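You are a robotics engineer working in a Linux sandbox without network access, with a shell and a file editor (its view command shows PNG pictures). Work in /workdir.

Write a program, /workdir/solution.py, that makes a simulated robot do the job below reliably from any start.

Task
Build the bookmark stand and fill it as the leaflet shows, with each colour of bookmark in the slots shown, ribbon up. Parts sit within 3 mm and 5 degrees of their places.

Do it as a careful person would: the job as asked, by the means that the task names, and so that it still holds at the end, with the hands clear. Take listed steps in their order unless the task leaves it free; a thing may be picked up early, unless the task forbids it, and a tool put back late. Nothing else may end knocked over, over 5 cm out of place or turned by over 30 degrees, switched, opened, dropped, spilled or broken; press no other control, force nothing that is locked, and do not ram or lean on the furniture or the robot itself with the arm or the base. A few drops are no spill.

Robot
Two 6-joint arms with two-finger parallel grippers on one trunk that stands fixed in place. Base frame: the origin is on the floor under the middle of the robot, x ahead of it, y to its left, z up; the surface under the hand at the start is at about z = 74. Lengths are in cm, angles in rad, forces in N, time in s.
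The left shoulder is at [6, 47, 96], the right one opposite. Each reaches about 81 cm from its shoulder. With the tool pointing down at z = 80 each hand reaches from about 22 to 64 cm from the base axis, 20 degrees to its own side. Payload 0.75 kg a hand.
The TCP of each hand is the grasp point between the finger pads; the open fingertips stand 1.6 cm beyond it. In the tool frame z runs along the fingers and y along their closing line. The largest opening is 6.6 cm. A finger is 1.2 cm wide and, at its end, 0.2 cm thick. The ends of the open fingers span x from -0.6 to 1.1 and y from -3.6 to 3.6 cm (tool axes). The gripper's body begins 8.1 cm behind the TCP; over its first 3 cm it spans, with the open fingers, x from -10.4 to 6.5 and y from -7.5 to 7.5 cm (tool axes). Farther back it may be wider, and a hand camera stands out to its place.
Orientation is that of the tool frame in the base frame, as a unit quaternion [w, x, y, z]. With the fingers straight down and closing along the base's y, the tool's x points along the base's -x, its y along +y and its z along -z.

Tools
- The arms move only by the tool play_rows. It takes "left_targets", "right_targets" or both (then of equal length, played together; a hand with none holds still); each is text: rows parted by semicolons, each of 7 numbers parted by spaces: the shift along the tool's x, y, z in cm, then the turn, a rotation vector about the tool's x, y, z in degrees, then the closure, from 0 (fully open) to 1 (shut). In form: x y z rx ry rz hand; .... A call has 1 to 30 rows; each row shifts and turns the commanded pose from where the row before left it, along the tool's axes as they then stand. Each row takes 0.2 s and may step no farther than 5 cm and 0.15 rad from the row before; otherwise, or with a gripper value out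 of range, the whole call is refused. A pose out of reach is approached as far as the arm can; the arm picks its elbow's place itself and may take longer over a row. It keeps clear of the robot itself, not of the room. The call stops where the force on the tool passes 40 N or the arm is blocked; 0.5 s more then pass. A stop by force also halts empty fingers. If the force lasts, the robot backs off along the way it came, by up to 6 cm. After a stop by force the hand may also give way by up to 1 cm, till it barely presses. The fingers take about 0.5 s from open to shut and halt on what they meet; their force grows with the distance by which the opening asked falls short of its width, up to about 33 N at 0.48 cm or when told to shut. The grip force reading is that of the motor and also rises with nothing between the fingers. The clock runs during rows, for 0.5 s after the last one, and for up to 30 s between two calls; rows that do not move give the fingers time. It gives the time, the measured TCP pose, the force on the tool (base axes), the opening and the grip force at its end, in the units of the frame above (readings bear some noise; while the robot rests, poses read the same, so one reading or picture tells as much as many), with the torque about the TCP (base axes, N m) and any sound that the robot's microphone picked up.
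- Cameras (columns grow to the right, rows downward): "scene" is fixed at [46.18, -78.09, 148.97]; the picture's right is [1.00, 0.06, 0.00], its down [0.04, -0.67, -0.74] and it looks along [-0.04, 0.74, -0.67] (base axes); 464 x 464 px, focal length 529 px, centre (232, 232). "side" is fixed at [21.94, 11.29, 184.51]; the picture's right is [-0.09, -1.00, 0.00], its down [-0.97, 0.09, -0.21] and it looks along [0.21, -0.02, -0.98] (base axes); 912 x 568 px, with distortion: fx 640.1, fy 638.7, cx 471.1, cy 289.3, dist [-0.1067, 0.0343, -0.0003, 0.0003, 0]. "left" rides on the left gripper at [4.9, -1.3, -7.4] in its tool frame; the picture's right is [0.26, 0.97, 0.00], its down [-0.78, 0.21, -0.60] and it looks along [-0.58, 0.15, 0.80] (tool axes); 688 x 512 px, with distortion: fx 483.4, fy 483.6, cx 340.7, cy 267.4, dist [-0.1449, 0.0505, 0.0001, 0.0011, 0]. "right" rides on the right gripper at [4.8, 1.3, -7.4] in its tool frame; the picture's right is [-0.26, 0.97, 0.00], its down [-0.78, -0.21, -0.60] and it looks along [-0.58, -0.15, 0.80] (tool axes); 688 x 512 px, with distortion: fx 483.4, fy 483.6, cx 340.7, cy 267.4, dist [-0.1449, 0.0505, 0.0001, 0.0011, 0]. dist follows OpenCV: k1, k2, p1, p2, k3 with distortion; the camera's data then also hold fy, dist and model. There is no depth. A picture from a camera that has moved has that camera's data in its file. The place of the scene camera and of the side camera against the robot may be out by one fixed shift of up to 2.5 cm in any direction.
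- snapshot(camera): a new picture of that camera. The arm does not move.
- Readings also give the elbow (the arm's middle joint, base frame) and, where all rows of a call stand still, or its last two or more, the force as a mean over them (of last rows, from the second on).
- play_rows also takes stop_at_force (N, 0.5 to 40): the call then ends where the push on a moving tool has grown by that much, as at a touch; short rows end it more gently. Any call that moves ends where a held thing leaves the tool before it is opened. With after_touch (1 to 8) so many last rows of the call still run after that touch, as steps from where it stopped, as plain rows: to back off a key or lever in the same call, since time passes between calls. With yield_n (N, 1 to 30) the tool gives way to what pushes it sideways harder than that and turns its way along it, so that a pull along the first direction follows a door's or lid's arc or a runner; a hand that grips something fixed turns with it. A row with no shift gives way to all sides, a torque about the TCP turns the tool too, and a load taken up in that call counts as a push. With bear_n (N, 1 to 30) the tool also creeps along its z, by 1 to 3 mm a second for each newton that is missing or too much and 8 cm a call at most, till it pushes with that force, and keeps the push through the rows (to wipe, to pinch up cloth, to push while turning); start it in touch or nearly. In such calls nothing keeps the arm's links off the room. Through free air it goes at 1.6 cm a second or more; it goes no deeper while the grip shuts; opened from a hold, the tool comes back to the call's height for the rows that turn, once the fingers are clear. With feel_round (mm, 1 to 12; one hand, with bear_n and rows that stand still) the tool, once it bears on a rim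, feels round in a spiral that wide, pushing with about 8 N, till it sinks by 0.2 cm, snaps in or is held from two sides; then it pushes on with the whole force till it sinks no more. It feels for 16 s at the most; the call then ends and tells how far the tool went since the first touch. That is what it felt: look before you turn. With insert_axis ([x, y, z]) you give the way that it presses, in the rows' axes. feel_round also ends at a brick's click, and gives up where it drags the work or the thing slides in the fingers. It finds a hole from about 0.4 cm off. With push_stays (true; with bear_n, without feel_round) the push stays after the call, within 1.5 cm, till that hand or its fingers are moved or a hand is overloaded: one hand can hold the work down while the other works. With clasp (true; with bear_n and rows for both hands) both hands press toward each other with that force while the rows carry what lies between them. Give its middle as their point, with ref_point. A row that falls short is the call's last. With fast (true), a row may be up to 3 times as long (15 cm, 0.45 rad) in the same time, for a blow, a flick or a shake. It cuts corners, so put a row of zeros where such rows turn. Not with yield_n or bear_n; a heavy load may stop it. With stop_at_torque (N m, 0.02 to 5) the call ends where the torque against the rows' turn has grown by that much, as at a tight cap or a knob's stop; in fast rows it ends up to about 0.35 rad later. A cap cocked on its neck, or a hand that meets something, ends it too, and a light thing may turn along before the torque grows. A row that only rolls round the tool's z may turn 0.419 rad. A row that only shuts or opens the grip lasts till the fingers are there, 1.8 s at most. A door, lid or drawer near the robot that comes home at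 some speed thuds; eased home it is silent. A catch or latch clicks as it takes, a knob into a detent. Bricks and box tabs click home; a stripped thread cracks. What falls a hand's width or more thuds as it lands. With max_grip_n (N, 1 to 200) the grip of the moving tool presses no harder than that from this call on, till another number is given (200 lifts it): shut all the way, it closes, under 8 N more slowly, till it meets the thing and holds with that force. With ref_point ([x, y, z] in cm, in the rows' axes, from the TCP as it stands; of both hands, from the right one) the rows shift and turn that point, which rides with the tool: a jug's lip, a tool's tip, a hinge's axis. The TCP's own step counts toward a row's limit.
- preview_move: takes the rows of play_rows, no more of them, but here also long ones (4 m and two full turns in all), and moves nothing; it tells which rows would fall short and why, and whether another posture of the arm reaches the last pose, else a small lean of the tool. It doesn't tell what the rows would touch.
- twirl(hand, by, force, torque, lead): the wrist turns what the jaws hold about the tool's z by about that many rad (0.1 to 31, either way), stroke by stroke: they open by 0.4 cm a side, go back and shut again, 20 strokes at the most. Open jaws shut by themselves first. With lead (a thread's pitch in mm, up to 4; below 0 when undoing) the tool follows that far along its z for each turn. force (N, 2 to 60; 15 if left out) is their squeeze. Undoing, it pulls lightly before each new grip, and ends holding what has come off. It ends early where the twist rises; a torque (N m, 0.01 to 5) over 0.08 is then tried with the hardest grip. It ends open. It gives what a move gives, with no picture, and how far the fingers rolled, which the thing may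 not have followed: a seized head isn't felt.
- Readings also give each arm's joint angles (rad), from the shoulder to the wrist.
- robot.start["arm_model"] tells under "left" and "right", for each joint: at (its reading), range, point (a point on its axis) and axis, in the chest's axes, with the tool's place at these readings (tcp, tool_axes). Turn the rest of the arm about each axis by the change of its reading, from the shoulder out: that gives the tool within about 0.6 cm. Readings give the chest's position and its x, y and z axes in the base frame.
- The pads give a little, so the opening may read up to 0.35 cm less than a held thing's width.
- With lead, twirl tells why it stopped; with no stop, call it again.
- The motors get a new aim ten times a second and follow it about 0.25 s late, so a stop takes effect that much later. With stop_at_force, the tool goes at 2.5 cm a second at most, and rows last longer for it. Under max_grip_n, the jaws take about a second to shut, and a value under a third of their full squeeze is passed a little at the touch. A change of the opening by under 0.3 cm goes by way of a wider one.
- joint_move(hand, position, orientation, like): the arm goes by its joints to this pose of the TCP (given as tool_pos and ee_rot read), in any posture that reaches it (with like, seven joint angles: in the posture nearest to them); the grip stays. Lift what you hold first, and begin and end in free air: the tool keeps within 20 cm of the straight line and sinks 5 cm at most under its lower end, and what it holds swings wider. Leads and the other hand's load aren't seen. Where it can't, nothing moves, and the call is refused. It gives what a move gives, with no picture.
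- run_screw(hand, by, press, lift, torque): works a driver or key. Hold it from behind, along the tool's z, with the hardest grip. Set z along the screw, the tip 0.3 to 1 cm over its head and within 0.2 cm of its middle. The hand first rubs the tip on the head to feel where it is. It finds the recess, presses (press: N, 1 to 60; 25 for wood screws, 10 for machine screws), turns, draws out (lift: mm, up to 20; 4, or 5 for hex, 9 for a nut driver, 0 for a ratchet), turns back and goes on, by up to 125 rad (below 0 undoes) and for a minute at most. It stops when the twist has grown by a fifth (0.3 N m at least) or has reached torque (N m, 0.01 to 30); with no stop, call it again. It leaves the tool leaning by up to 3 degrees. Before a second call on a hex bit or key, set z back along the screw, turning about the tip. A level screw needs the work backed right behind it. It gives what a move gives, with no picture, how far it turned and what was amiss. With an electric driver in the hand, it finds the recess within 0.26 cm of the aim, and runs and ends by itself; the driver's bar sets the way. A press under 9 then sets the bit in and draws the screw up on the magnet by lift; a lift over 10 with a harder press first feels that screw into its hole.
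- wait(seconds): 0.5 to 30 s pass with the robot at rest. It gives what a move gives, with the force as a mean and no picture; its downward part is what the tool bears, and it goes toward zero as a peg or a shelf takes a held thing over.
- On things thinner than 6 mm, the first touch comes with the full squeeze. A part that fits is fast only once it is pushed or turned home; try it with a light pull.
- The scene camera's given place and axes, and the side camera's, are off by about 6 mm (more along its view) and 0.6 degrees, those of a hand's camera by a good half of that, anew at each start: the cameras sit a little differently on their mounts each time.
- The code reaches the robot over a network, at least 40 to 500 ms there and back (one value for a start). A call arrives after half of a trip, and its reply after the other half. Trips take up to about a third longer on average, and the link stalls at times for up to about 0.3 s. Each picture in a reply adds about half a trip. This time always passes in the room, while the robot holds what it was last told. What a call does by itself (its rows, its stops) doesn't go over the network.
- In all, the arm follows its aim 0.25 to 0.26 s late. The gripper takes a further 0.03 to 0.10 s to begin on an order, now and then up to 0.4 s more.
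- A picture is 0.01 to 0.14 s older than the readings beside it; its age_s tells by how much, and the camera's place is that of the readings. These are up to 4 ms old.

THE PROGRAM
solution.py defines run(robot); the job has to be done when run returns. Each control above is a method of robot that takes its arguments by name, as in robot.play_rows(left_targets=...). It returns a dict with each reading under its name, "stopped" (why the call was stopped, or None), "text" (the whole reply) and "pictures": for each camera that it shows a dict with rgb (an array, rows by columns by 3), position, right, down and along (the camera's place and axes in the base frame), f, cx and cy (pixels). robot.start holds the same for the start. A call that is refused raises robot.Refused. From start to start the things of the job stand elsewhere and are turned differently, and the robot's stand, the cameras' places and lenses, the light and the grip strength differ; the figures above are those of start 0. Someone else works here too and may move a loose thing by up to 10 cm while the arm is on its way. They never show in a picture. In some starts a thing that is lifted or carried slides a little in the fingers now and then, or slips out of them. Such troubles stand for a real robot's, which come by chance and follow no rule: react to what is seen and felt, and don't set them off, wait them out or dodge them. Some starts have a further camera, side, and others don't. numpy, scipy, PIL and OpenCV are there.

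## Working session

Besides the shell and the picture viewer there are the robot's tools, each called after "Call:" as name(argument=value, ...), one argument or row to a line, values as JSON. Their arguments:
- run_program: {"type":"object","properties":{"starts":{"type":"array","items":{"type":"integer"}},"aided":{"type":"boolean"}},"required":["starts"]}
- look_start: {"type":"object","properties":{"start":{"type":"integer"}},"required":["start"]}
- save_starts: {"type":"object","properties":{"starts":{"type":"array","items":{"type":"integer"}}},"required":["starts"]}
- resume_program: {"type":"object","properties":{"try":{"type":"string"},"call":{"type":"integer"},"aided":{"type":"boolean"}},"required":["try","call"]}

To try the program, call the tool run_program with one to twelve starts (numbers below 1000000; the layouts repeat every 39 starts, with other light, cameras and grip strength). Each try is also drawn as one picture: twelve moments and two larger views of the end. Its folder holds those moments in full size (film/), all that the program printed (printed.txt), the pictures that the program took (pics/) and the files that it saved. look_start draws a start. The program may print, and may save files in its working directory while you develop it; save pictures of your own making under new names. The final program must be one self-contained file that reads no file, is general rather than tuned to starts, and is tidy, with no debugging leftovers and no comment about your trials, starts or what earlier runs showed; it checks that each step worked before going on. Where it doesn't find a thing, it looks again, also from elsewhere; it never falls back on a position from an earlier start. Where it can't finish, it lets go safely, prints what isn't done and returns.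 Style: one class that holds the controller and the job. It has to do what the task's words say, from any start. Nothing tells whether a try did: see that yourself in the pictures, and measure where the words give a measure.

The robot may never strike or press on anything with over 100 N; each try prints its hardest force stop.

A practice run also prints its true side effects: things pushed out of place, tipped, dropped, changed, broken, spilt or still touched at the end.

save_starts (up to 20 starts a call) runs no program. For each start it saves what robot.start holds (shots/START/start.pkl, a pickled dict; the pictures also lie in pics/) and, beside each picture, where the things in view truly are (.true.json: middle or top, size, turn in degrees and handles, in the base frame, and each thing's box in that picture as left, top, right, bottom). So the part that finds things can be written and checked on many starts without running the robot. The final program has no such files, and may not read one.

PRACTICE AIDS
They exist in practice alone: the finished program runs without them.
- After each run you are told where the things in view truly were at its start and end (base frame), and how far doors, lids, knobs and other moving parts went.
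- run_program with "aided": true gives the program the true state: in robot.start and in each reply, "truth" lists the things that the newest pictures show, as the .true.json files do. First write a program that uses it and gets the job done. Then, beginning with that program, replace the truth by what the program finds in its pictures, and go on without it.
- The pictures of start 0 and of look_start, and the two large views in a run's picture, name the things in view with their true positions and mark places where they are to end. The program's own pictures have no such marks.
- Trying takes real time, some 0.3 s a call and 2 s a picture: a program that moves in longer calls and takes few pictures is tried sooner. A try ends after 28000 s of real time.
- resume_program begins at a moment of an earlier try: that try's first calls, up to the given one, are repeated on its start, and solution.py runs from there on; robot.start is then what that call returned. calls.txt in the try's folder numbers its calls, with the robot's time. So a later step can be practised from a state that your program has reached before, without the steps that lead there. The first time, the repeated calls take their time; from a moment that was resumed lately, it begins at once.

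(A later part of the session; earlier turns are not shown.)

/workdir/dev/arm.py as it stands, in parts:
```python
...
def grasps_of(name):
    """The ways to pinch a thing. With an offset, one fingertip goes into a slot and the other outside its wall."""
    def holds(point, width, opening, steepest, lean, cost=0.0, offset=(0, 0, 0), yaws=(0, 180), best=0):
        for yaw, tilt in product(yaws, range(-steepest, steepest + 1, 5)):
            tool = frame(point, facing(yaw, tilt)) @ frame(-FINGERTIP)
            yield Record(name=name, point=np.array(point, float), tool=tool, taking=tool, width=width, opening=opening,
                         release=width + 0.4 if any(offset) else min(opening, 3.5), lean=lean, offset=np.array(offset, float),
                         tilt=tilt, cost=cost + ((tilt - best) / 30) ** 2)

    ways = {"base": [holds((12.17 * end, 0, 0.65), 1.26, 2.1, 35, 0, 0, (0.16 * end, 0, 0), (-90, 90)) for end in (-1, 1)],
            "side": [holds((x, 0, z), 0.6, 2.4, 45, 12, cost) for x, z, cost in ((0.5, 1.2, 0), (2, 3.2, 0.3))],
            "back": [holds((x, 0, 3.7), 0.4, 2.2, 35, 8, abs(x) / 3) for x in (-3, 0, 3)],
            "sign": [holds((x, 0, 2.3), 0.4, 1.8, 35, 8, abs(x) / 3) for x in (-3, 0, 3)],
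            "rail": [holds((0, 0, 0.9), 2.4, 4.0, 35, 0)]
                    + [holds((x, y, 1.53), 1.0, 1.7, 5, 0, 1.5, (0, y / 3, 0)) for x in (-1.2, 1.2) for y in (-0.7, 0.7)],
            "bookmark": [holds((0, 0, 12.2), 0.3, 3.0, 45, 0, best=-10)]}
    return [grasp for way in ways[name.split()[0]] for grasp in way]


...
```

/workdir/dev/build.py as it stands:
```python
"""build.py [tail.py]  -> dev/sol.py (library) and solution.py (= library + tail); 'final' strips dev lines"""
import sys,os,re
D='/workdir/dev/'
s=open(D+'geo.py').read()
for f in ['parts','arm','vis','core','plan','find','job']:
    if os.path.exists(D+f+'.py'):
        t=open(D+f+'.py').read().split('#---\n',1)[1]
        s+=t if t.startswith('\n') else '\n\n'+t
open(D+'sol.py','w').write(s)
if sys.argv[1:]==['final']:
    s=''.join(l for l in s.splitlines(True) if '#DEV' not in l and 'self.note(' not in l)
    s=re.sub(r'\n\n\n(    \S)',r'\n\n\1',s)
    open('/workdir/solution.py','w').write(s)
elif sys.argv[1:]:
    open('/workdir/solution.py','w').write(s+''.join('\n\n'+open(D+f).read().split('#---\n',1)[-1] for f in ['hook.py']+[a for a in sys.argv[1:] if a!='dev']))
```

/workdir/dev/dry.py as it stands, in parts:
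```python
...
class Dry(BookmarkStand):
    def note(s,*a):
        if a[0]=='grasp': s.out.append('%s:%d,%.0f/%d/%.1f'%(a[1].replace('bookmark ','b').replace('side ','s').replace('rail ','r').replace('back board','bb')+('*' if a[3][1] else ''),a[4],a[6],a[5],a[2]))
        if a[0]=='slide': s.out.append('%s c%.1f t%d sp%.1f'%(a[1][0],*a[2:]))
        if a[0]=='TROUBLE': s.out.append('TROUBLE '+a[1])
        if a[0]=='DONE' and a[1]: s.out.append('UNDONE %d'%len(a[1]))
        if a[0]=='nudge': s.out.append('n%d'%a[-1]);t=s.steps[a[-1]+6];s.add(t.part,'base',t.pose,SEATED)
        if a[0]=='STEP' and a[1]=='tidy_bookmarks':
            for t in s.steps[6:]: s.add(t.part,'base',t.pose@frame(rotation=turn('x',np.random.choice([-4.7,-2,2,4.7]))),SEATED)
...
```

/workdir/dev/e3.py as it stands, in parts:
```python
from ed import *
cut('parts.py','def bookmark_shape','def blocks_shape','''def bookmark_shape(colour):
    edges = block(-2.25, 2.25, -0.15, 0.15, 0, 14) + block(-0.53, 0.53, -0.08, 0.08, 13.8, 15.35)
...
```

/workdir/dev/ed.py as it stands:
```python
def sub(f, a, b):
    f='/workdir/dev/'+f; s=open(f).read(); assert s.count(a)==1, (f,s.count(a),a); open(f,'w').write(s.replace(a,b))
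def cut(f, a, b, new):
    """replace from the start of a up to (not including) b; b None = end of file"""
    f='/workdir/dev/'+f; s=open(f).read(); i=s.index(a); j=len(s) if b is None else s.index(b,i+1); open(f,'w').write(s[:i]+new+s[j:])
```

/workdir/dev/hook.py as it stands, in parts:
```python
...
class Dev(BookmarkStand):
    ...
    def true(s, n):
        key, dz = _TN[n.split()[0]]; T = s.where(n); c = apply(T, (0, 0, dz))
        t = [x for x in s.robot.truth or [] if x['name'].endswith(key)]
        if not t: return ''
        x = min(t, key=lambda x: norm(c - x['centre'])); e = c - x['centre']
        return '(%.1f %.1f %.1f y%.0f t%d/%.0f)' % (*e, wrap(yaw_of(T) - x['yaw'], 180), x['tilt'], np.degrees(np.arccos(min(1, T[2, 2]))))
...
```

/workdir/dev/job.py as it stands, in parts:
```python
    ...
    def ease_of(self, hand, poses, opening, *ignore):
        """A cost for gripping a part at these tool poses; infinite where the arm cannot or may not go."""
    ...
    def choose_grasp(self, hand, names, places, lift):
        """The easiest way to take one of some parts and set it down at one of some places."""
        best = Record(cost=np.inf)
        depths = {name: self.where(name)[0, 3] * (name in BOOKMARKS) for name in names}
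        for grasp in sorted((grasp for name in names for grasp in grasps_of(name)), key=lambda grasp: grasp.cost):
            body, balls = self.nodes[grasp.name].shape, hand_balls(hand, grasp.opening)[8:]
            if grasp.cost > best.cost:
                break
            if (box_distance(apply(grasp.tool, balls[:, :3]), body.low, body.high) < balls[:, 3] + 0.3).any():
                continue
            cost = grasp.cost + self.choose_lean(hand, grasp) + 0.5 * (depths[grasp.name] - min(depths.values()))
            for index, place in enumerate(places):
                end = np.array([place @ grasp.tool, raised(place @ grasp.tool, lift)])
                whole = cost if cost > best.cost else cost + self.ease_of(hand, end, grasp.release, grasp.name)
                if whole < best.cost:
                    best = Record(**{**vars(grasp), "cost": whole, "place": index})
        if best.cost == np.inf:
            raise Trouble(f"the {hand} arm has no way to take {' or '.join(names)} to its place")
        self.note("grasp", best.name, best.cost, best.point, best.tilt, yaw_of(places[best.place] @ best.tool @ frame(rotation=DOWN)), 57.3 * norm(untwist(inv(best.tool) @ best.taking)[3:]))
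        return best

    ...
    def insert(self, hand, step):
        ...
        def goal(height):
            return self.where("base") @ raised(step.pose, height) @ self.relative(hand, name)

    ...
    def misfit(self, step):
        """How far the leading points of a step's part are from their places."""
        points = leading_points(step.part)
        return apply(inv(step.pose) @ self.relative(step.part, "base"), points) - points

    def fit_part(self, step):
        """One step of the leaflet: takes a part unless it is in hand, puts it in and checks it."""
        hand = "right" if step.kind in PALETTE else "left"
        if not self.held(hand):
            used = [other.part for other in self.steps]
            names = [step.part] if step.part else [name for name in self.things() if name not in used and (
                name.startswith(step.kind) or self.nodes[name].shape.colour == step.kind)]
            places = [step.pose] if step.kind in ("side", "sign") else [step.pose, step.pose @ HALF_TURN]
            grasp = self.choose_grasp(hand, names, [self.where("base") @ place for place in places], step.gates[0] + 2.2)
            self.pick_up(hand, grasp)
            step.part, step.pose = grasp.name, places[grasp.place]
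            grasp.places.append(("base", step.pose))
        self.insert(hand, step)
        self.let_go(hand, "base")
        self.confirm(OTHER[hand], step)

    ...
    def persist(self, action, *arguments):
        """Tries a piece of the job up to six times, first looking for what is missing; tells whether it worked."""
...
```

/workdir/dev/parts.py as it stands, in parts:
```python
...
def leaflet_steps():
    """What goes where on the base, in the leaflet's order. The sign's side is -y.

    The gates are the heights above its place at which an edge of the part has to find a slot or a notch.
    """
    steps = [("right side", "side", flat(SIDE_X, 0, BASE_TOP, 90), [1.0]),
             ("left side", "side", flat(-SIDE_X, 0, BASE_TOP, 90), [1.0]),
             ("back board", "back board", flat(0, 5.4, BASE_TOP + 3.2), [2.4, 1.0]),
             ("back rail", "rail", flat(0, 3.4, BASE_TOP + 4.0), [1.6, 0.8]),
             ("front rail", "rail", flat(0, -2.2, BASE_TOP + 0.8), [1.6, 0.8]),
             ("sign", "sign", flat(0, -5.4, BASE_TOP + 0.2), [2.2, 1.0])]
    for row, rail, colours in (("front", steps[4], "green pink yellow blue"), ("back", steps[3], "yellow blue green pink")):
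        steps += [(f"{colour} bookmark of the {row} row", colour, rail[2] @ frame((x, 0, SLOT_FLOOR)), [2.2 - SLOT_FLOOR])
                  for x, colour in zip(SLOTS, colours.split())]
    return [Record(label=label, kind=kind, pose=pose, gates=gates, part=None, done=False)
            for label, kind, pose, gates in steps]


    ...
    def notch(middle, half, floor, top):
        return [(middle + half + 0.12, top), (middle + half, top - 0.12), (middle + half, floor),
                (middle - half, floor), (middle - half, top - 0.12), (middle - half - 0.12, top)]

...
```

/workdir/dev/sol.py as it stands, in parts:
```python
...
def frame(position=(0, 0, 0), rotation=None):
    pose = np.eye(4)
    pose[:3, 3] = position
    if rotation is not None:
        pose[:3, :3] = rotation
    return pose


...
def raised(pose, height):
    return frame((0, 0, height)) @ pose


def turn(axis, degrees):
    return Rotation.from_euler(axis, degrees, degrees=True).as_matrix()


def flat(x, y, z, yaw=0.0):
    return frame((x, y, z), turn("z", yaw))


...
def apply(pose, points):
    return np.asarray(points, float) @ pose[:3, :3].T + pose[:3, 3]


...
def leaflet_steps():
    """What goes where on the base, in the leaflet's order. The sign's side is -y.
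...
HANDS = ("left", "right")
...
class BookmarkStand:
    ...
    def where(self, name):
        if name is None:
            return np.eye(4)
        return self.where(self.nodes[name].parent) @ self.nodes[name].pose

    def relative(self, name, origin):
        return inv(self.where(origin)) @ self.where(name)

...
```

Call:
run_program(
  starts=[14,15,16,17,19,20,21,22],
  aided=true,
)

```text
start 14: the program ran to its end; ended at 1136 s after 618 calls; force stops 0; side effects: none; picture: runs/024_start14/film.png
truly, at the start (base frame, cm): bookmark stand base middle [43.1, 5.7, 74.7], turned -22.0 degrees; stepped side middle [58.9, 44.7, 80.1], turned -90.0 degrees; stepped side middle [58.9, 30.3, 80.1], turned -90.0 degrees; slotted rail middle [37.0, 45.5, 75.7], turned -106.0 degrees; slotted rail middle [45.7, 37.5, 75.9], turned -90.0 degrees; pink sign middle [50.3, 37.5, 76.8], turned -90.0 degrees; blue back board middle [54.5, 37.5, 77.6], turned -90.0 degrees; green bookmark middle [54.5, -26.3, 82.7], turned -79.0 degrees; pink bookmark middle [46.7, -33.6, 82.7], turned -79.0 degrees; yellow bookmark middle [43.2, -16.6, 82.7], turned -79.0 degrees; blue bookmark middle [53.1, -20.6, 82.7], turned -79.0 degrees; yellow bookmark middle [55.6, -32.0, 82.7], turned -79.0 degrees; blue bookmark middle [45.6, -27.9, 82.7], turned -79.0 degrees; green bookmark middle [44.6, -22.2, 82.7], turned -79.0 degrees; pink bookmark middle [52.4, -14.9, 82.7], turned -79.0 degrees; bookmark holder middle [49.4, -24.3, 75.6], turned -79.0 degrees
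truly, at the end (base frame, cm): bookmark stand base middle [29.0, 4.1, 74.7], turned -88.0 degrees; stepped side middle [29.4, -7.1, 77.7], turned 2.0 degrees; stepped side middle [28.6, 15.3, 77.7], turned 2.0 degrees; slotted rail middle [26.8, 4.0, 77.3], turned 92.0 degrees; slotted rail middle [32.4, 4.2, 80.5], turned -88.0 degrees; pink sign middle [23.6, 3.9, 77.6], turned -88.0 degrees; blue back board middle [34.4, 4.3, 81.4], turned -88.0 degrees; green bookmark middle [33.1, 1.5, 87.8], turned -88.0 degrees; pink bookmark middle [26.9, 6.5, 84.6], turned -88.0 degrees; yellow bookmark middle [27.1, 1.5, 84.6], turned -88.0 degrees; blue bookmark middle [32.2, 6.6, 87.8], turned -88.0 degrees; yellow bookmark middle [32.0, 11.7, 87.8], turned -88.0 degrees; blue bookmark middle [27.1, -3.7, 84.6], turned -89.0 degrees; green bookmark middle [26.6, 11.7, 84.6], turned -89.0 degrees; pink bookmark middle [32.8, -3.4, 87.8], turned -88.0 degrees; wood parts board middle [49.4, 37.5, 75.9], turned -90.0 degrees
The stand is built and filled.

start 15: the program ran to its end; ended at 1161 s after 640 calls; force stops 0; side effects: none; picture: runs/024_start15/film.png
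truly, at the start (base frame, cm): bookmark stand base middle [44.1, 5.9, 74.7], turned 137.0 degrees; stepped side middle [63.8, 44.3, 80.1], turned -89.0 degrees; stepped side middle [64.1, 29.9, 80.1], turned -89.0 degrees; slotted rail middle [39.2, 40.3, 75.6], turned 126.0 degrees; slotted rail middle [50.7, 36.8, 75.9], turned -89.0 degrees; pink sign middle [55.3, 36.9, 76.8], turned -89.0 degrees; blue back board middle [59.5, 37.0, 77.6], turned -89.0 degrees; green bookmark middle [58.2, -24.9, 82.7], turned -90.0 degrees; pink bookmark middle [49.2, -30.7, 82.7], turned -90.0 degrees; yellow bookmark middle [48.8, -13.3, 82.7], turned -90.0 degrees; blue bookmark middle [57.8, -19.1, 82.7], turned -90.0 degrees; yellow bookmark middle [58.2, -30.7, 82.7], turned -90.0 degrees; blue bookmark middle [49.2, -24.9, 82.7], turned -90.0 degrees; green bookmark middle [49.2, -19.1, 82.7], turned -90.0 degrees; pink bookmark middle [58.2, -13.3, 82.7], turned -90.0 degrees; wood parts board middle [54.5, 36.9, 75.9], turned -89.0 degrees
truly, at the end (base frame, cm): bookmark stand base middle [29.9, 4.2, 74.7], turned 92.0 degrees; stepped side middle [30.2, -6.9, 77.7], turned 2.0 degrees; stepped side middle [29.6, 15.5, 77.7], turned 2.0 degrees; slotted rail middle [27.8, 4.2, 77.3], turned 92.0 degrees; slotted rail middle [33.3, 4.4, 80.5], turned -88.0 degrees; pink sign middle [24.5, 4.1, 77.6], turned -88.0 degrees; blue back board middle [35.3, 4.4, 81.4], turned -88.0 degrees; green bookmark middle [33.3, 1.9, 87.8], turned -88.0 degrees; pink bookmark middle [27.5, 6.7, 84.6], turned -88.0 degrees; yellow bookmark middle [28.4, 1.6, 84.6], turned -88.0 degrees; blue bookmark middle [33.1, 6.9, 87.8], turned -88.0 degrees; yellow bookmark middle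 [33.0, 12.0, 87.8], turned -88.0 degrees; blue bookmark middle [28.6, -3.3, 84.6], turned -88.0 degrees; green bookmark middle [28.1, 11.8, 84.6], turned -88.0 degrees; pink bookmark middle [33.6, -3.2, 87.8], turned -88.0 degrees; wood parts board middle [54.3, 36.9, 75.9], turned -89.0 degrees
The stand is built and filled.

start 16: the program ran to its end; ended at 1230 s after 603 calls; force stops 0; side effects: none; picture: runs/024_start16/film.png
truly, at the start (base frame, cm): bookmark stand base middle [41.0, 2.7, 74.7], turned 129.0 degrees; stepped side middle [58.9, 39.7, 80.1], turned -90.0 degrees; stepped side middle [58.9, 25.3, 80.1], turned -90.0 degrees; slotted rail middle [31.3, 31.5, 75.1], turned 103.0 degrees; slotted rail middle [39.8, 30.7, 75.9], turned -87.0 degrees; pink sign middle [50.3, 32.5, 76.8], turned -90.0 degrees; blue back board middle [54.5, 32.5, 77.6], turned -90.0 degrees; green bookmark middle [53.2, -29.9, 82.7], turned -90.0 degrees; pink bookmark middle [44.2, -35.7, 82.7], turned -90.0 degrees; yellow bookmark middle [43.8, -18.3, 82.7], turned -90.0 degrees; blue bookmark middle [52.8, -24.1, 82.7], turned -90.0 degrees; yellow bookmark middle [53.2, -35.7, 82.7], turned -90.0 degrees; blue bookmark middle [44.2, -29.9, 82.7], turned -90.0 degrees; green bookmark middle [44.2, -24.1, 82.7], turned -90.0 degrees; pink bookmark middle [53.2, -18.3, 82.7], turned -90.0 degrees; wood parts board middle [49.5, 32.5, 75.9], turned -90.0 degrees
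truly, at the end (base frame, cm): bookmark stand base middle [29.1, 4.2, 74.7], turned 92.0 degrees; stepped side middle [29.5, -7.0, 77.7], turned 2.0 degrees; stepped side middle [28.8, 15.4, 77.7], turned 2.0 degrees; slotted rail middle [26.9, 4.1, 77.3], turned -88.0 degrees; slotted rail middle [32.6, 4.2, 80.5], turned 92.0 degrees; pink sign middle [23.8, 4.0, 77.6], turned -88.0 degrees; blue back board middle [34.5, 4.4, 81.4], turned -88.0 degrees; green bookmark middle [32.5, 1.6, 87.8], turned -88.0 degrees; pink bookmark middle [26.8, 6.6, 84.6], turned -88.0 degrees; yellow bookmark middle [27.0, 1.6, 84.6], turned -89.0 degrees; blue bookmark middle [32.8, 6.7, 87.8], turned -88.0 degrees; yellow bookmark middle [31.9, 11.8, 87.8], turned -88.0 degrees; blue bookmark middle [27.4, -3.5, 84.6], turned -88.0 degrees; green bookmark middle [26.3, 11.8, 84.6], turned -88.0 degrees; pink bookmark middle [32.8, -3.3, 87.8], turned -89.0 degrees; bookmark holder middle [48.4, -27.0, 75.6], turned -90.0 degrees
Trouble: the rail 1 has moved.
The stand is built and filled.

start 17: the program ran to its end; ended at 1545 s after 762 calls; force stops 1, the hardest at 41 N; side effects: none; picture: runs/024_start17/film.png
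truly, at the start (base frame, cm): bookmark stand base middle [44.2, -4.1, 74.7], turned -173.0 degrees; stepped side middle [58.9, 39.7, 80.1], turned -90.0 degrees; stepped side middle [58.9, 25.3, 80.1], turned -90.0 degrees; slotted rail middle [38.6, 19.8, 75.9], turned 76.0 degrees; slotted rail middle [45.7, 32.5, 75.9], turned -90.0 degrees; pink sign middle [50.3, 32.5, 76.8], turned -90.0 degrees; blue back board middle [54.5, 32.5, 77.6], turned -90.0 degrees; green bookmark middle [54.2, -31.5, 82.7], turned -83.0 degrees; pink bookmark middle [46.0, -38.4, 82.7], turned -83.0 degrees; yellow bookmark middle [43.5, -21.2, 82.7], turned -83.0 degrees; blue bookmark middle [53.2, -25.8, 82.7], turned -83.0 degrees; yellow bookmark middle [55.0, -37.2, 82.7], turned -83.0 degrees; blue bookmark middle [45.3, -32.6, 82.7], turned -83.0 degrees; green bookmark middle [44.5, -26.9, 82.7], turned -83.0 degrees; pink bookmark middle [52.7, -20.0, 82.7], turned -83.0 degrees; bookmark holder middle [49.2, -29.2, 75.6], turned -83.0 degrees
truly, at the end (base frame, cm): bookmark stand base middle [29.5, 3.7, 74.7], turned -93.0 degrees; stepped side middle [29.0, -7.5, 77.7], turned -3.0 degrees; stepped side middle [30.0, 14.9, 77.7], turned -3.0 degrees; slotted rail middle [32.9, 3.6, 80.5], turned -93.0 degrees; slotted rail middle [27.3, 3.8, 77.3], turned 87.0 degrees; pink sign middle [24.1, 4.0, 77.6], turned -92.0 degrees; blue back board middle [34.9, 3.4, 81.4], turned -93.0 degrees; green bookmark middle [32.7, 1.1, 87.8], turned 87.0 degrees; pink bookmark middle [27.3, 6.3, 84.6], turned 87.0 degrees; yellow bookmark middle [27.3, 1.2, 84.6], turned 87.0 degrees; blue bookmark middle [33.4, 6.2, 87.8], turned 87.0 degrees; yellow bookmark middle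 [33.1, 11.3, 87.8], turned 87.0 degrees; blue bookmark middle [26.7, -3.8, 84.6], turned 87.0 degrees; green bookmark middle [27.4, 11.4, 84.6], turned 87.0 degrees; pink bookmark middle [32.7, -4.0, 87.8], turned 87.0 degrees; bookmark holder middle [49.2, -29.2, 75.6], turned -83.0 degrees
Trouble: the fingers missed the rail 1.
Trouble: the rack came up with the sign.
Trouble: the rack came up with the sign.
The stand is built and filled.

start 19: the program ran to its end; ended at 533 s after 280 calls; force stops 0; side effects: none; picture: runs/024_start19/film.png
truly, at the start (base frame, cm): bookmark stand base middle [42.9, 4.8, 74.7], turned 26.0 degrees; stepped side middle [58.9, 44.7, 80.1], turned -90.0 degrees; stepped side middle [58.9, 30.3, 80.1], turned -90.0 degrees; slotted rail middle [28.7, 39.2, 75.1], turned 91.0 degrees; slotted rail middle [45.7, 37.5, 75.9], turned -90.0 degrees; pink sign middle [50.3, 37.5, 76.8], turned -90.0 degrees; blue back board middle [54.5, 37.5, 77.6], turned -90.0 degrees; green bookmark middle [53.2, -24.9, 82.7], turned -90.0 degrees; pink bookmark middle [44.2, -30.7, 82.7], turned -90.0 degrees; yellow bookmark middle [43.9, -13.3, 82.7], turned -90.0 degrees; blue bookmark middle [52.9, -19.1, 82.7], turned -90.0 degrees; yellow bookmark middle [53.2, -30.7, 82.7], turned -90.0 degrees; blue bookmark middle [44.2, -24.9, 82.7], turned -90.0 degrees; green bookmark middle [44.2, -19.1, 82.7], turned -90.0 degrees; pink bookmark middle [53.2, -13.3, 82.7], turned -90.0 degrees; wood parts board middle [49.5, 37.5, 75.9], turned -90.0 degrees
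truly, at the end (base frame, cm): bookmark stand base middle [29.2, 4.0, 74.7], turned 90.0 degrees; stepped side middle [29.3, -7.2, 77.7], turned 0.0 degrees; stepped side middle [29.2, 15.2, 77.7], turned 0.0 degrees; slotted rail middle [28.7, 39.2, 75.1], turned 91.0 degrees; slotted rail middle [42.0, 33.6, 76.0], turned -73.0 degrees; pink sign middle [50.3, 37.5, 76.8], turned -90.0 degrees; blue back board middle [34.7, 4.0, 81.4], turned -90.0 degrees; green bookmark middle [53.2, -24.9, 82.7], turned -90.0 degrees; pink bookmark middle [44.2, -30.7, 82.7], turned -90.0 degrees; yellow bookmark middle [43.9, -13.3, 82.7], turned -90.0 degrees; blue bookmark middle [52.9, -19.1, 82.7], turned -90.0 degrees; yellow bookmark middle [53.2, -30.7, 82.7], turned -90.0 degrees; blue bookmark middle [44.2, -24.9, 82.7], turned -90.0 degrees; green bookmark middle [44.2, -19.1, 82.7], turned -90.0 degrees; pink bookmark middle [53.2, -13.3, 82.7], turned -90.0 degrees; wood parts board middle [49.5, 37.5, 75.9], turned -90.0 degrees
Trouble: the base has not arrived.
Trouble: the rail 1 slipped out of the fingers.
Trouble: the rail 1 slipped out of the fingers.
Trouble: the rail 1 has moved.
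Trouble: the rail 1 has moved.
Cannot find: rail 1.
Not in place: back rail, front rail, sign, green bookmark of the front row, pink bookmark of the front row, yellow bookmark of the front row, blue bookmark of the front row, yellow bookmark of the back row, blue bookmark of the back row, green bookmark of the back row, pink bookmark of the back row.

start 20: the program ran to its end; ended at 283 s after 170 calls; force stops 0; side effects: none; picture: runs/024_start20/film.png
truly, at the start (base frame, cm): bookmark stand base middle [44.7, -4.9, 74.7], turned 177.0 degrees; stepped side middle [63.9, 34.7, 80.1], turned -90.0 degrees; stepped side middle [63.9, 20.3, 80.1], turned -90.0 degrees; slotted rail middle [39.6, 35.7, 75.6], turned 117.0 degrees; slotted rail middle [50.7, 27.5, 75.9], turned -90.0 degrees; pink sign middle [55.3, 27.5, 76.8], turned -90.0 degrees; blue back board middle [59.5, 27.5, 77.6], turned -90.0 degrees; green bookmark middle [57.6, -36.4, 82.7], turned -91.0 degrees; pink bookmark middle [48.5, -42.0, 82.7], turned -91.0 degrees; yellow bookmark middle [48.5, -24.6, 82.7], turned -91.0 degrees; blue bookmark middle [57.4, -30.6, 82.7], turned -91.0 degrees; yellow bookmark middle [57.5, -42.2, 82.7], turned -91.0 degrees; blue bookmark middle [48.6, -36.2, 82.7], turned -91.0 degrees; green bookmark middle [48.7, -30.4, 82.7], turned -91.0 degrees; pink bookmark middle [57.8, -24.8, 82.7], turned -91.0 degrees; bookmark holder middle [53.0, -33.4, 75.6], turned -91.0 degrees
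truly, at the end (base frame, cm): bookmark stand base middle [28.9, 4.2, 74.7], turned 91.0 degrees; stepped side middle [29.0, -6.8, 77.7], turned 1.0 degrees; stepped side middle [28.7, 15.6, 77.7], turned 1.0 degrees; slotted rail middle [29.3, 10.8, 80.5], turned -103.0 degrees; slotted rail middle [51.2, 27.5, 75.9], turned -90.0 degrees; pink sign middle [55.4, 27.6, 76.8], turned -90.0 degrees; blue back board middle [34.2, 4.5, 81.4], turned -89.0 degrees; green bookmark middle [57.6, -36.4, 82.7], turned -91.0 degrees; pink bookmark middle [48.5, -42.0, 82.7], turned -91.0 degrees; yellow bookmark middle [48.5, -24.6, 82.7], turned -91.0 degrees; blue bookmark middle [57.4, -30.6, 82.7], turned -91.0 degrees; yellow bookmark middle [57.5, -42.2, 82.7], turned -91.0 degrees; blue bookmark middle [48.6, -36.2, 82.7], turned -91.0 degrees; green bookmark middle [48.7, -30.4, 82.7], turned -91.0 degrees; pink bookmark middle [57.8, -24.8, 82.7], turned -91.0 degrees; bookmark holder middle [53.0, -33.4, 75.6], turned -91.0 degrees
Trouble: the rail 1 slipped out of the fingers.
Trouble: the fingers missed the rail 1.
Trouble: the left arm has no way to take rail 1 to its place.
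Trouble: the left arm has no way to take rail 1 to its place.
Trouble: the left arm has no way to take rail 1 to its place.
Trouble: the left arm has no way to take rail 1 to its place.
Not in place: back rail, front rail, sign, green bookmark of the front row, pink bookmark of the front row, yellow bookmark of the front row, blue bookmark of the front row, yellow bookmark of the back row, blue bookmark of the back row, green bookmark of the back row, pink bookmark of the back row.

start 21: the program ran to its end; ended at 1409 s after 782 calls; force stops 0; side effects: none; picture: runs/024_start21/film.png
truly, at the start (base frame, cm): bookmark stand base middle [47.3, -2.8, 74.7], turned 66.0 degrees; stepped side middle [63.9, 34.7, 80.1], turned -90.0 degrees; stepped side middle [63.9, 20.3, 80.1], turned -90.0 degrees; slotted rail middle [46.0, 37.8, 75.9], turned 80.0 degrees; slotted rail middle [33.3, 26.4, 75.1], turned 101.0 degrees; pink sign middle [55.3, 27.5, 76.8], turned -90.0 degrees; blue back board middle [59.5, 27.5, 77.6], turned -90.0 degrees; green bookmark middle [58.2, -34.9, 82.7], turned -90.0 degrees; pink bookmark middle [49.2, -40.7, 82.7], turned -90.0 degrees; yellow bookmark middle [48.9, -23.3, 82.7], turned -90.0 degrees; blue bookmark middle [57.9, -29.1, 82.7], turned -90.0 degrees; yellow bookmark middle [58.2, -40.7, 82.7], turned -90.0 degrees; blue bookmark middle [49.2, -34.9, 82.7], turned -90.0 degrees; green bookmark middle [49.2, -29.1, 82.7], turned -90.0 degrees; pink bookmark middle [58.2, -23.3, 82.7], turned -90.0 degrees; wood parts board middle [54.5, 27.5, 75.9], turned -90.0 degrees
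truly, at the end (base frame, cm): bookmark stand base middle [29.7, 4.0, 74.7], turned 88.0 degrees; stepped side middle [29.2, -7.2, 77.7], turned -2.0 degrees; stepped side middle [30.2, 15.2, 77.7], turned -2.0 degrees; slotted rail middle [33.1, 3.9, 80.5], turned 88.0 degrees; slotted rail middle [27.5, 4.1, 77.3], turned -92.0 degrees; pink sign middle [24.3, 4.2, 77.6], turned -92.0 degrees; blue back board middle [35.1, 3.7, 81.4], turned -92.0 degrees; green bookmark middle [32.4, 1.4, 87.8], turned 88.0 degrees; pink bookmark middle [27.4, 6.7, 84.6], turned 88.0 degrees; yellow bookmark middle [27.6, 1.6, 84.6], turned 88.0 degrees; blue bookmark middle [33.9, 10.0, 87.7], turned 91.0 degrees; yellow bookmark middle [32.8, 11.6, 87.8], turned 88.0 degrees; blue bookmark middle [27.2, -3.6, 84.6], turned 87.0 degrees; green bookmark middle [27.6, 11.8, 84.6], turned 88.0 degrees; pink bookmark middle [32.2, -3.8, 87.8], turned 88.0 degrees; bookmark holder middle [53.4, -32.0, 75.6], turned -90.0 degrees
Trouble: the bookmark 2 does not go in.
Trouble: the bookmark 2 does not go in.
Not in place: blue bookmark of the back row.

start 22: the program ran to its end; ended at 1242 s after 588 calls; force stops 0; side effects: none; picture: runs/024_start22/film.png
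truly, at the start (base frame, cm): bookmark stand base middle [44.4, 2.3, 74.7], turned 118.0 degrees; stepped side middle [58.9, 39.7, 80.1], turned -90.0 degrees; stepped side middle [58.9, 25.3, 80.1], turned -90.0 degrees; slotted rail middle [39.4, 35.8, 75.9], turned 97.0 degrees; slotted rail middle [45.7, 32.5, 75.9], turned -90.0 degrees; pink sign middle [50.3, 32.5, 76.8], turned -90.0 degrees; blue back board middle [54.5, 32.5, 77.6], turned -90.0 degrees; green bookmark middle [54.2, -31.0, 82.7], turned -81.0 degrees; pink bookmark middle [46.2, -38.1, 82.7], turned -81.0 degrees; yellow bookmark middle [43.1, -21.0, 82.7], turned -81.0 degrees; blue bookmark middle [52.9, -25.3, 82.7], turned -81.0 degrees; yellow bookmark middle [55.1, -36.7, 82.7], turned -81.0 degrees; blue bookmark middle [45.3, -32.4, 82.7], turned -81.0 degrees; green bookmark middle [44.4, -26.7, 82.7], turned -81.0 degrees; pink bookmark middle [52.3, -19.5, 82.7], turned -81.0 degrees; wood parts board middle [49.5, 32.5, 75.9], turned -90.0 degrees
truly, at the end (base frame, cm): bookmark stand base middle [29.8, 4.1, 74.7], turned 91.0 degrees; stepped side middle [30.0, -7.1, 77.7], turned 1.0 degrees; stepped side middle [29.6, 15.3, 77.7], turned 1.0 degrees; slotted rail middle [27.6, 4.1, 77.3], turned -89.0 degrees; slotted rail middle [33.2, 4.2, 80.5], turned -89.0 degrees; pink sign middle [24.4, 4.0, 77.6], turned -89.0 degrees; blue back board middle [35.2, 4.3, 81.4], turned -89.0 degrees; green bookmark middle [33.2, 1.6, 87.8], turned -89.0 degrees; pink bookmark middle [27.6, 6.7, 84.6], turned -89.0 degrees; yellow bookmark middle [27.9, 1.6, 84.6], turned -89.0 degrees; blue bookmark middle [33.1, 6.7, 87.8], turned -90.0 degrees; yellow bookmark middle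 [33.1, 11.8, 87.8], turned -89.0 degrees; blue bookmark middle [28.0, -3.5, 84.6], turned -89.0 degrees; green bookmark middle [27.4, 11.8, 84.6], turned -89.0 degrees; pink bookmark middle [33.4, -3.4, 87.8], turned -89.0 degrees; bookmark holder middle [49.1, -28.8, 75.6], turned -81.0 degrees
The stand is built and filled.
```

```bash
cd /workdir/dev; ./sm 024 110
```

```text
== 14 placed 14 1 618|1136| END real 1383 cpu 82
420 leans [.06 -3.58 -4.77 -0. -4.08 4.8 2.62 -4.35]
495 leans [.14 -3.62 .89 -.02 2.37 5.96 -.65 -4.09]
541 leans [.09 -3.43 .98 -.05 -1.11 2.07 -1.93 -3.53]
588 leans [.04 1.35 1.14 -.1 -1.17 -.59 3.38 -4.45]
== 15 placed 14 1 640|1161| END real 1455 cpu 95
458 leans [-4.72 4.94 4.84 .93 2.18 5.28 4.83 .12]
523 leans [1.23 -.91 4.89 1.31 4.88 -.25 4.23 .17]
559 leans [1.31 -.95 -2.03 1.76 -1.52 -.33 -.95 .04]
594 leans [1.55 -1.04 1.09 4.25 2.31 -.31 -1.03 .01]
== 16 placed 15 1 603|1230| END real 1478 cpu 87
147 TROUBLE the rail 1 has moved
428 leans [3.16 -2.49 .24 -4.71 -4.4 5.05 4.98 .1]
493 leans [4.77 .04 .19 -4.74 -4.77 4.05 .29 .28]
542 leans [4.84 .15 .18 1.21 -4.71 1.2 -1.04 .24]
566 leans [4.69 .29 .18 1.3 -3.81 -4.15 .02 .09]
== 17 placed 17 1 762|1545| END real 1775 cpu 99
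153 TEXT ['stops so far: 1, the hardest at 41 N', 'stopped in row 2 (left hand): the force on the tool passed 
156 TROUBLE the fingers missed the rail 1
241 TROUBLE the rack came up with the sign
257 TROUBLE the rack came up with the sign
558 leans [1.6 4.85 -4.58 4.77 4.96 4.81 .2 -4.24]
637 leans [4.44 3.08 .74 4.85 -1.64 4.66 -.08 1.4]
693 leans [-1.07 4.61 .93 -1.13 2.44 -4.61 -.16 1.37]
734 leans [-1.16 -.59 1.1 -1.45 4.77 -3.82 .02 1.4]
== 19 placed 3 1 280|533| END real 633 cpu 66
32 TROUBLE the base has not arrived
139 TEXT ['stopped in row 7 (left hand): the held thing left the tool; the commanded pose is now the measured 
139 DROP rail 1 [46.09 37.59 78.43 .26 -.35 89.02] .0 est position: [.02, .02, 96.01]
stopped in row 7 (left hand): the held thing left the tool; the commanded pose is now the measured one
139 TROUBLE the rail 1 slipped out of the fingers
157 TEXT ['stopped in row 14 (left hand): the held thing left the tool; the commanded pose is now the measured
157 DROP rail 1 [39.19 28.04 90.97 2.73 -.19 124.53] .0 st position: [.02, .02, 96.01]
stopped in row 14 (left hand): the held thing left the tool; the commanded pose is now the measured one
157 TROUBLE the rail 1 slipped out of the fingers
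203 TROUBLE the rail 1 has moved
224 TROUBLE the rail 1 has moved
== 20 placed 3 1 170|283| END real 357 cpu 25
125 TEXT ['stopped in row 30 (left hand): the held thing left the tool; the commanded pose is now the measured
125 DROP rail 1 [32.63 9.78 92.19 -1.23 -.52 58.64] .0 st position: [.0, -.01, 95.99]
stopped in row 30 (left hand): the held thing left the tool; the commanded pose is now the measured one
125 TROUBLE the rail 1 slipped out of the fingers
158 TROUBLE the fingers missed the rail 1
160 TROUBLE the left arm has no way to take rail 1 to its place
162 TROUBLE the left arm has no way to take rail 1 to its place
164 TROUBLE the left arm has no way to take rail 1 to its place
166 TROUBLE the left arm has no way to take rail 1 to its place
== 21 placed 14 1 782|1409| END real 1773 cpu 109
468 TROUBLE the bookmark 2 does not go in
507 TROUBLE the bookmark 2 does not go in
564 leans [2.64 4.87 4.85 -.15 -4.34 4.94 .11 4.73]
618 leans [-1.67 4.05 -1.62 -.16 -4.81 4.94 -4.79 -4.42]
681 leans [3.11 3.97 1.15 -.2 -4.91 4.94 -4.78 -1.17]
732 leans [-1.31 4.73 1.24 -.23 -4.94 4.95 -4.75 -4.48]
== 22 placed 14 1 588|1241| END real 1468 cpu 84
432 leans [1.88 -1.04 -4.61 1.84 -.72 .26 1.39 -4.25]
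479 leans [.57 -1.57 -3.11 -4.41 -1.57 .24 1.6 -4.25]
549 leans [.12 .71 -3.61 1.11 -4.46 .05 -.35 2.22]
584 leans [.05 .25 1.02 1.03 .26 .24 -.08 -.01]
```

```bash
cd /workdir/dev
./lg 024_19 | awk '$1>=128 && $1<=160' | cut -c1-150; ./lg 024_20 | awk '$1>=110 && $1<=126' | cut -c1-150; for s in 14 15 16 17 19 20 21 22; do echo $s $(./lg 024_$s "in hand" | tr -d '[]' | awk '{printf "%.1f,%.1f,%.0f ", $4,$6,$8}'); done
```

```text
136 at grasp [.09 -.05 -.17 .27 -.01 .53]
138 width .93 [.07 -.05 -0. 0. -.13 .8]
139 TEXT ['stopped in row 7 (left hand): the held thing left the tool; the commanded pose is now the measured one']
139 DROP rail 1 [46.09 37.59 78.43 .26 -.35 89.02] .0 est position: [.02, .02, 96.01]
139 TROUBLE the rail 1 slipped out of the fingers
141 grasp rail 1 3.442 [-1.2 -.7 1.53] 0 90.404 .0
151 at grasp [.1 .02 -.13 -.16 .09 -.09]
153 width .93 [.05 .02 -.02 .09 .24 -.13]
157 TEXT ['stopped in row 14 (left hand): the held thing left the tool; the commanded pose is now the measured one']
157 DROP rail 1 [39.19 28.04 90.97 2.73 -.19 124.53] .0 st position: [.02, .02, 96.01]
157 TROUBLE the rail 1 slipped out of the fingers
113 PLACED back board [-.02 .08 -.07 -.08 .19 -.03]
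113 STEP back rail
113 grasp rail 1 3.442 [-1.2 .7 1.53] 0 90.659 .0
120 at grasp [-.02 .04 -.04 .09 .01 -.05]
121 width .92 [.02 -0. -.04 .2 .14 -.05]
125 TEXT ['stopped in row 30 (left hand): the held thing left the tool; the commanded pose is now the measured one']
125 DROP rail 1 [32.63 9.78 92.19 -1.23 -.52 58.64] .0 st position: [.0, -.01, 95.99]
125 TROUBLE the rail 1 slipped out of the fingers
14 0.2,-0.1,-0 0.1,0.0,0 -0.2,-0.0,0 -0.2,-0.0,0 -0.0,0.1,-0 -0.1,-0.1,0 -0.1,-0.0,0 0.2,0.1,-1 0.3,0.1,-0 0.2,0.1,-0 -0.0,0.4,-0 0.1,0.3,-1 0.3,0.0,-0 0.0,0.2,-0
15 -0.2,-0.1,3 0.1,0.2,-0 -0.1,0.1,-0 0.2,-0.3,2 0.0,-0.3,0 -0.3,-0.3,1 -0.0,-0.2,-0 0.0,0.2,-0 -0.2,0.1,-0 0.1,0.2,-0 -0.1,0.3,0 -0.3,0.5,1 0.1,0.2,-1 0.0,0.2,0
16 0.1,-0.1,-1 0.1,-0.0,-0 0.0,0.1,0 -0.2,0.0,-0 -0.0,0.1,-0 -0.1,-0.0,0 0.2,-0.1,-0 0.2,-0.1,-0 0.1,0.2,-0 0.0,0.2,1 -0.0,0.2,0 -0.2,0.4,0 0.4,-0.1,-0 0.3,0.1,-0
17 0.1,0.0,-0 -0.2,-0.1,1 -0.1,-0.1,0 0.0,-0.0,-0 0.1,0.0,-0 -0.0,0.1,0 -0.2,-0.1,-0 -0.1,-0.0,-0 -0.0,0.4,-0 -0.1,0.3,0 -0.2,0.4,-0 0.1,0.1,-0 0.1,-0.1,-0 0.0,0.1,0
19 0.1,-0.1,-0 -0.2,-0.4,2 0.0,-0.5,-0
20 0.0,0.1,0 0.0,0.0,0 -0.1,0.2,0
21 -0.0,-0.1,-0 -0.0,-0.0,-1 -0.1,-0.1,0 -0.3,0.1,-0 0.2,-0.0,-1 -0.1,-0.1,-0 0.1,0.0,0 -0.1,0.1,0 0.1,-0.2,0 -0.2,0.1,0 -0.1,0.2,0 0.1,-0.1,-0 -0.1,0.3,-1 0.4,-0.0,-1 0.6,-0.2,-1 0.0,-0.4,-0
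22 -0.2,-0.0,0 0.0,0.1,0 0.0,-0.1,0 0.0,0.0,-0 0.1,0.1,0 -0.2,0.1,1 -0.3,0.1,1 0.1,-0.3,0 -0.3,0.1,0 0.2,-0.1,-0 0.0,0.1,-0 0.3,0.3,-1 0.2,0.1,0 0.2,0.2,-0
```

```bash
cd /workdir/dev
python3 - <<'E'
from ed import *
sub('parts.py','''    return [Record(label=label, kind=kind, pose=pose, gates=gates, part=None, done=False)
            for label, kind, pose, gates in steps]''','''    hinge = apply(steps[3][2], (0, -1.2, 0.8))
    slants = {"back rail": frame(hinge, turn("x", 12)) @ frame(-hinge)}
    return [Record(label=label, kind=kind, pose=pose, gates=gates, slant=slants.get(label, np.eye(4)), part=None, done=False)
            for label, kind, pose, gates in steps]''')
sub('parts.py','''slot or a notch.
''','''slot or a notch.
    The back rail goes in slanted, so that a finger fits between it and the back board, and drops flat when let go.
''')
sub('job.py','''        return apply(inv(step.pose) @ self.relative(step.part, "base"), points) - points''',
'''        place = step.slant @ step.pose if self.nodes[step.part].parent in HANDS else step.pose
        return apply(inv(place) @ self.relative(step.part, "base"), points) - points''')
sub('job.py','raised(step.pose, height) @ self.relative(hand, name)','raised(step.slant @ step.pose, height) @ self.relative(hand, name)')
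sub('job.py','''            grasp = self.choose_grasp(hand, names, [self.where("base") @ place for place in places], step.gates[0] + 2.2)
''','''            grasp = self.choose_grasp(hand, names, self.where("base") @ step.slant @ places, step.gates[0] + 2.2)
            if step.label == "back rail":
                grasp.release = grasp.width + 0.35
''')
sub('job.py','self.ease_of(hand, end, grasp.release, grasp.name)','self.ease_of(hand, end, grasp.release, grasp.name, "back board")')
sub('arm.py','holds((0, 0, 0.9), 2.4, 4.0, 35, 0)','holds((0, 0, 1.0), 2.4, 4.0, 35, 0)')
sub('arm.py','1.0, 1.7, 5, 0, 1.5,','1.0, 1.7, 5, 0, 8,')
E
export OMP_NUM_THREADS=1; python3 build.py dev; python3 dry.py 19 20 14 | cut -c1-170; grep -h "STEP back rail" ../runs/024_start*/log.txt | tr '\n' ' '; for s in 14 15 16 17 21 22; do grep -o "\(sign\|back board\|side .\) [^;]*" ../runs/024_start$s/log.txt | tail -8 | sed 's/ [0-9]\.[^t]*t/ t/' | tr '\n' ' '; echo; done
cat > exp8.py <<'E'
#---
def finish(s):
    s.persist(s.fit_part, s.steps[3]); s.note('X', s.true(s.steps[3].part), s.true('back board'), s.true('base'))
Dev.finish = finish
E
python3 build.py exp8.py; echo /workdir/runs/024_start20/st/step113.state > resume.txt
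```

```text
19 8s 1891 r c1.1 t0 sp2.0 s1:15,0/0/0.3 s2:0,0/0/0.0 bb:0,0/-89/0.0 r2:0,0/-89/0.1 r1:-5,0/90/0.6 sign:0,0/-89/0.0 b2:-15,0/-89/0.1 b4:-10,0/-89/0.0 b1:-10,0/-89/0.0 b3:
20 5s 2001 l c1.5 t-5 sp2.0 s1:15,0/0/0.6 s2:15,12/0/1.8 bb:0,0/-89/0.0 r1:0,0/-89/0.0 r2:0,0/-89/0.5 sign:0,0/-89/0.0 b2:-15,0/-89/0.1 b4:-10,0/-89/0.0 b1:-10,0/-89/0.0 
14 8s 2036 l c1.1 t0 sp2.0 s1:15,0/0/0.3 s2:0,0/0/0.0 bb:0,0/-90/0.0 r1:0,0/-90/0.0 r2:0,0/89/0.5 sign:0,0/-90/0.0 b2:-15,0/-90/0.1 b4:-10,0/-90/0.0 b1:-10,0/-90/0.0 b3:-
109|181| STEP back rail 118|193| STEP back rail 110|201| STEP back rail 129|261| STEP back rail 127|212| STEP back rail 113|188| STEP back rail 130|222| STEP back rail 111|214| STEP back rail sign t0/0) side 2 t0/0) side 1 t0/0) back board t0/0) sign t0/0) side 2 t0/0) side 1 t0/0) back board t0/0) 
sign t0/1) side 1 t0/1) side 2 t0/0) back board t0/0) sign t0/1) side 1 t0/1) back board t0/0) side 2 t0/0) 
sign t0/0) side 2 t0/0) side 1 t0/0) back board t0/0) sign t0/0) side 2 t0/0) side 1 t0/0) back board t0/0) 
sign t0/0) side 1 t0/0) side 2 t0/0) back board t0/0) sign t0/0) side 1 t0/0) back board t0/0) side 2 t0/0) 
sign t0/0) side 2 t0/0) side 1 t0/0) back board t0/0) sign t0/0) side 1 t0/0) side 2 t0/0) back board t0/0) 
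sign t0/0) side 1 t0/0) side 2 t0/0) back board t0/0) sign t0/0) side 1 t0/0) back board t0/0) side 2 t0/0) 
```

Call:
resume_program(
  try="024_start20",
  call=113,
  aided=true,
)

```text
start 20: the program ran to its end; ended at 188 s after 0 calls; force stops 0; side effects: none; picture: runs/025_start20/film.png
truly, at the start (base frame, cm): bookmark stand base middle [44.7, -4.9, 74.7], turned 177.0 degrees; stepped side middle [63.9, 34.7, 80.1], turned -90.0 degrees; stepped side middle [63.9, 20.3, 80.1], turned -90.0 degrees; slotted rail middle [39.6, 35.7, 75.6], turned 117.0 degrees; slotted rail middle [50.7, 27.5, 75.9], turned -90.0 degrees; pink sign middle [55.3, 27.5, 76.8], turned -90.0 degrees; blue back board middle [59.5, 27.5, 77.6], turned -90.0 degrees; green bookmark middle [57.6, -36.4, 82.7], turned -91.0 degrees; pink bookmark middle [48.5, -42.0, 82.7], turned -91.0 degrees; yellow bookmark middle [48.5, -24.6, 82.7], turned -91.0 degrees; blue bookmark middle [57.4, -30.6, 82.7], turned -91.0 degrees; yellow bookmark middle [57.5, -42.2, 82.7], turned -91.0 degrees; blue bookmark middle [48.6, -36.2, 82.7], turned -91.0 degrees; green bookmark middle [48.7, -30.4, 82.7], turned -91.0 degrees; pink bookmark middle [57.8, -24.8, 82.7], turned -91.0 degrees; bookmark holder middle [53.0, -33.4, 75.6], turned -91.0 degrees
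truly, at the end (base frame, cm): bookmark stand base middle [28.9, 4.2, 74.7], turned 91.0 degrees; stepped side middle [29.0, -7.0, 77.7], turned 1.0 degrees; stepped side middle [28.8, 15.4, 77.7], turned 0.0 degrees; slotted rail middle [39.6, 35.8, 75.6], turned 117.0 degrees; slotted rail middle [50.8, 27.6, 75.9], turned -90.0 degrees; pink sign middle [55.4, 27.6, 76.8], turned -90.0 degrees; blue back board middle [34.3, 4.2, 81.4], turned -90.0 degrees; green bookmark middle [57.6, -36.4, 82.7], turned -91.0 degrees; pink bookmark middle [48.5, -42.0, 82.7], turned -91.0 degrees; yellow bookmark middle [48.5, -24.6, 82.7], turned -91.0 degrees; blue bookmark middle [57.4, -30.6, 82.7], turned -91.0 degrees; yellow bookmark middle [57.5, -42.2, 82.7], turned -91.0 degrees; blue bookmark middle [48.6, -36.2, 82.7], turned -91.0 degrees; green bookmark middle [48.7, -30.4, 82.7], turned -91.0 degrees; pink bookmark middle [57.8, -24.8, 82.7], turned -91.0 degrees; wood parts board middle [54.7, 27.6, 75.9], turned -90.0 degrees
2)
                                                                ^^^^^^^^^^
AttributeError: 'types.SimpleNamespace' object has no attribute 'slant'
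```

```bash
cd /workdir/dev && ./lg 025_20 | cut -c1-130
```

```text
0 STEP back rail
 s.finish()
 s.persist(s.fit_part, s.steps[3]); s.note('X', s.true(s.steps[3].part), s.true('back board'), s.true('base'))
 action(*arguments)
AttributeError: 'types.SimpleNamespace' object has no attribute 'slant'
0 END real 0 cpu 1
```

```bash
cd /workdir/dev && python3 - <<'E'
from ed import *
sub('hook.py','            s.finish()\n','            s.steps = [Record(**{**vars(a), "part": b.part, "pose": b.pose, "done": b.done}) for a, b in zip(leaflet_steps(), s.steps)]\n            s.finish()\n')
E
OMP_NUM_THREADS=1 python3 build.py exp8.py
```

```text
(no output)
```

Call:
resume_program(
  try="024_start20",
  call=113,
  aided=true,
)

```text
start 20: the program ran to its end; ended at 237 s after 31 calls; force stops 0; side effects: none; picture: runs/026_start20/film.png
truly, at the start (base frame, cm): bookmark stand base middle [44.7, -4.9, 74.7], turned 177.0 degrees; stepped side middle [63.9, 34.7, 80.1], turned -90.0 degrees; stepped side middle [63.9, 20.3, 80.1], turned -90.0 degrees; slotted rail middle [39.6, 35.7, 75.6], turned 117.0 degrees; slotted rail middle [50.7, 27.5, 75.9], turned -90.0 degrees; pink sign middle [55.3, 27.5, 76.8], turned -90.0 degrees; blue back board middle [59.5, 27.5, 77.6], turned -90.0 degrees; green bookmark middle [57.6, -36.4, 82.7], turned -91.0 degrees; pink bookmark middle [48.5, -42.0, 82.7], turned -91.0 degrees; yellow bookmark middle [48.5, -24.6, 82.7], turned -91.0 degrees; blue bookmark middle [57.4, -30.6, 82.7], turned -91.0 degrees; yellow bookmark middle [57.5, -42.2, 82.7], turned -91.0 degrees; blue bookmark middle [48.6, -36.2, 82.7], turned -91.0 degrees; green bookmark middle [48.7, -30.4, 82.7], turned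 -91.0 degrees; pink bookmark middle [57.8, -24.8, 82.7], turned -91.0 degrees; bookmark holder middle [53.0, -33.4, 75.6], turned -91.0 degrees
truly, at the end (base frame, cm): bookmark stand base middle [28.9, 4.2, 74.7], turned 91.0 degrees; stepped side middle [29.1, -7.0, 77.7], turned 1.0 degrees; stepped side middle [28.7, 15.4, 77.7], turned 1.0 degrees; slotted rail middle [32.3, 4.3, 80.5], turned 91.0 degrees; slotted rail middle [50.8, 27.6, 75.9], turned -90.0 degrees; pink sign middle [55.4, 27.6, 76.8], turned -90.0 degrees; blue back board middle [34.3, 4.3, 81.4], turned -89.0 degrees; green bookmark middle [57.6, -36.4, 82.7], turned -91.0 degrees; pink bookmark middle [48.5, -42.0, 82.7], turned -91.0 degrees; yellow bookmark middle [48.5, -24.6, 82.7], turned -91.0 degrees; blue bookmark middle [57.4, -30.6, 82.7], turned -91.0 degrees; yellow bookmark middle [57.5, -42.2, 82.7], turned -91.0 degrees; blue bookmark middle [48.6, -36.2, 82.7], turned -91.0 degrees; green bookmark middle [48.7, -30.4, 82.7], turned -91.0 degrees; pink bookmark middle [57.8, -24.8, 82.7], turned -91.0 degrees; wood parts board middle [54.7, 27.6, 75.9], turned -90.0 degrees
```

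```bash
cd /workdir/dev && ./lg 026_20 | cut -c1-130
```

```text
0 STEP back rail
0 grasp rail 1 .0 [0. 0. 1.] 0 -89.341 .0
6 at grasp [.03 .05 -.04 -.07 .1 .22]
7 width 2.31 [.07 .04 -.04 -.04 .23 .2]
14 in hand [-.08 -.02 -.06 -1.27 -.54 .07]
16 refit rail 1 [.14 .09 .11 .03 -.19 .03] .919 .78
17 hover [.06 .65 2.15 .06 .63 2.28] [.03 .03 .03 .28 .14 .1]
19 settled [.04 .37 1.86 .04 .34 1.8]
20 entry 1.6 [-.19 .04 .96 -.19 .05 .82] [-.2, 2.8, 1.2]
21 seen [-.25 .11 .96 -.25 .08 .8]
23 settled [-.1 .15 1.03 -.1 .15 .99]
24 entry .8 [-.04 .11 .42 -.04 .09 .45] [1.8, -.5, 1.9]
25 seen [-.03 .12 .39 -.03 .08 .43]
26 down [.02 .03 -.06 .02 -0. -0.] [-2.3, 6.5, 2.2]
27 seen [.01 .06 0. .01 .03 .08]
31 PLACED back rail [-.06 .09 -.02 1.96 .01 -.02]
31 X (.2 -.2 .0 y-0 t0/0) (.2 -.1 .0 y-0 t0/1) (.2 -.1 .0 y-0 t0/0)
31 END real 86 cpu 5
```

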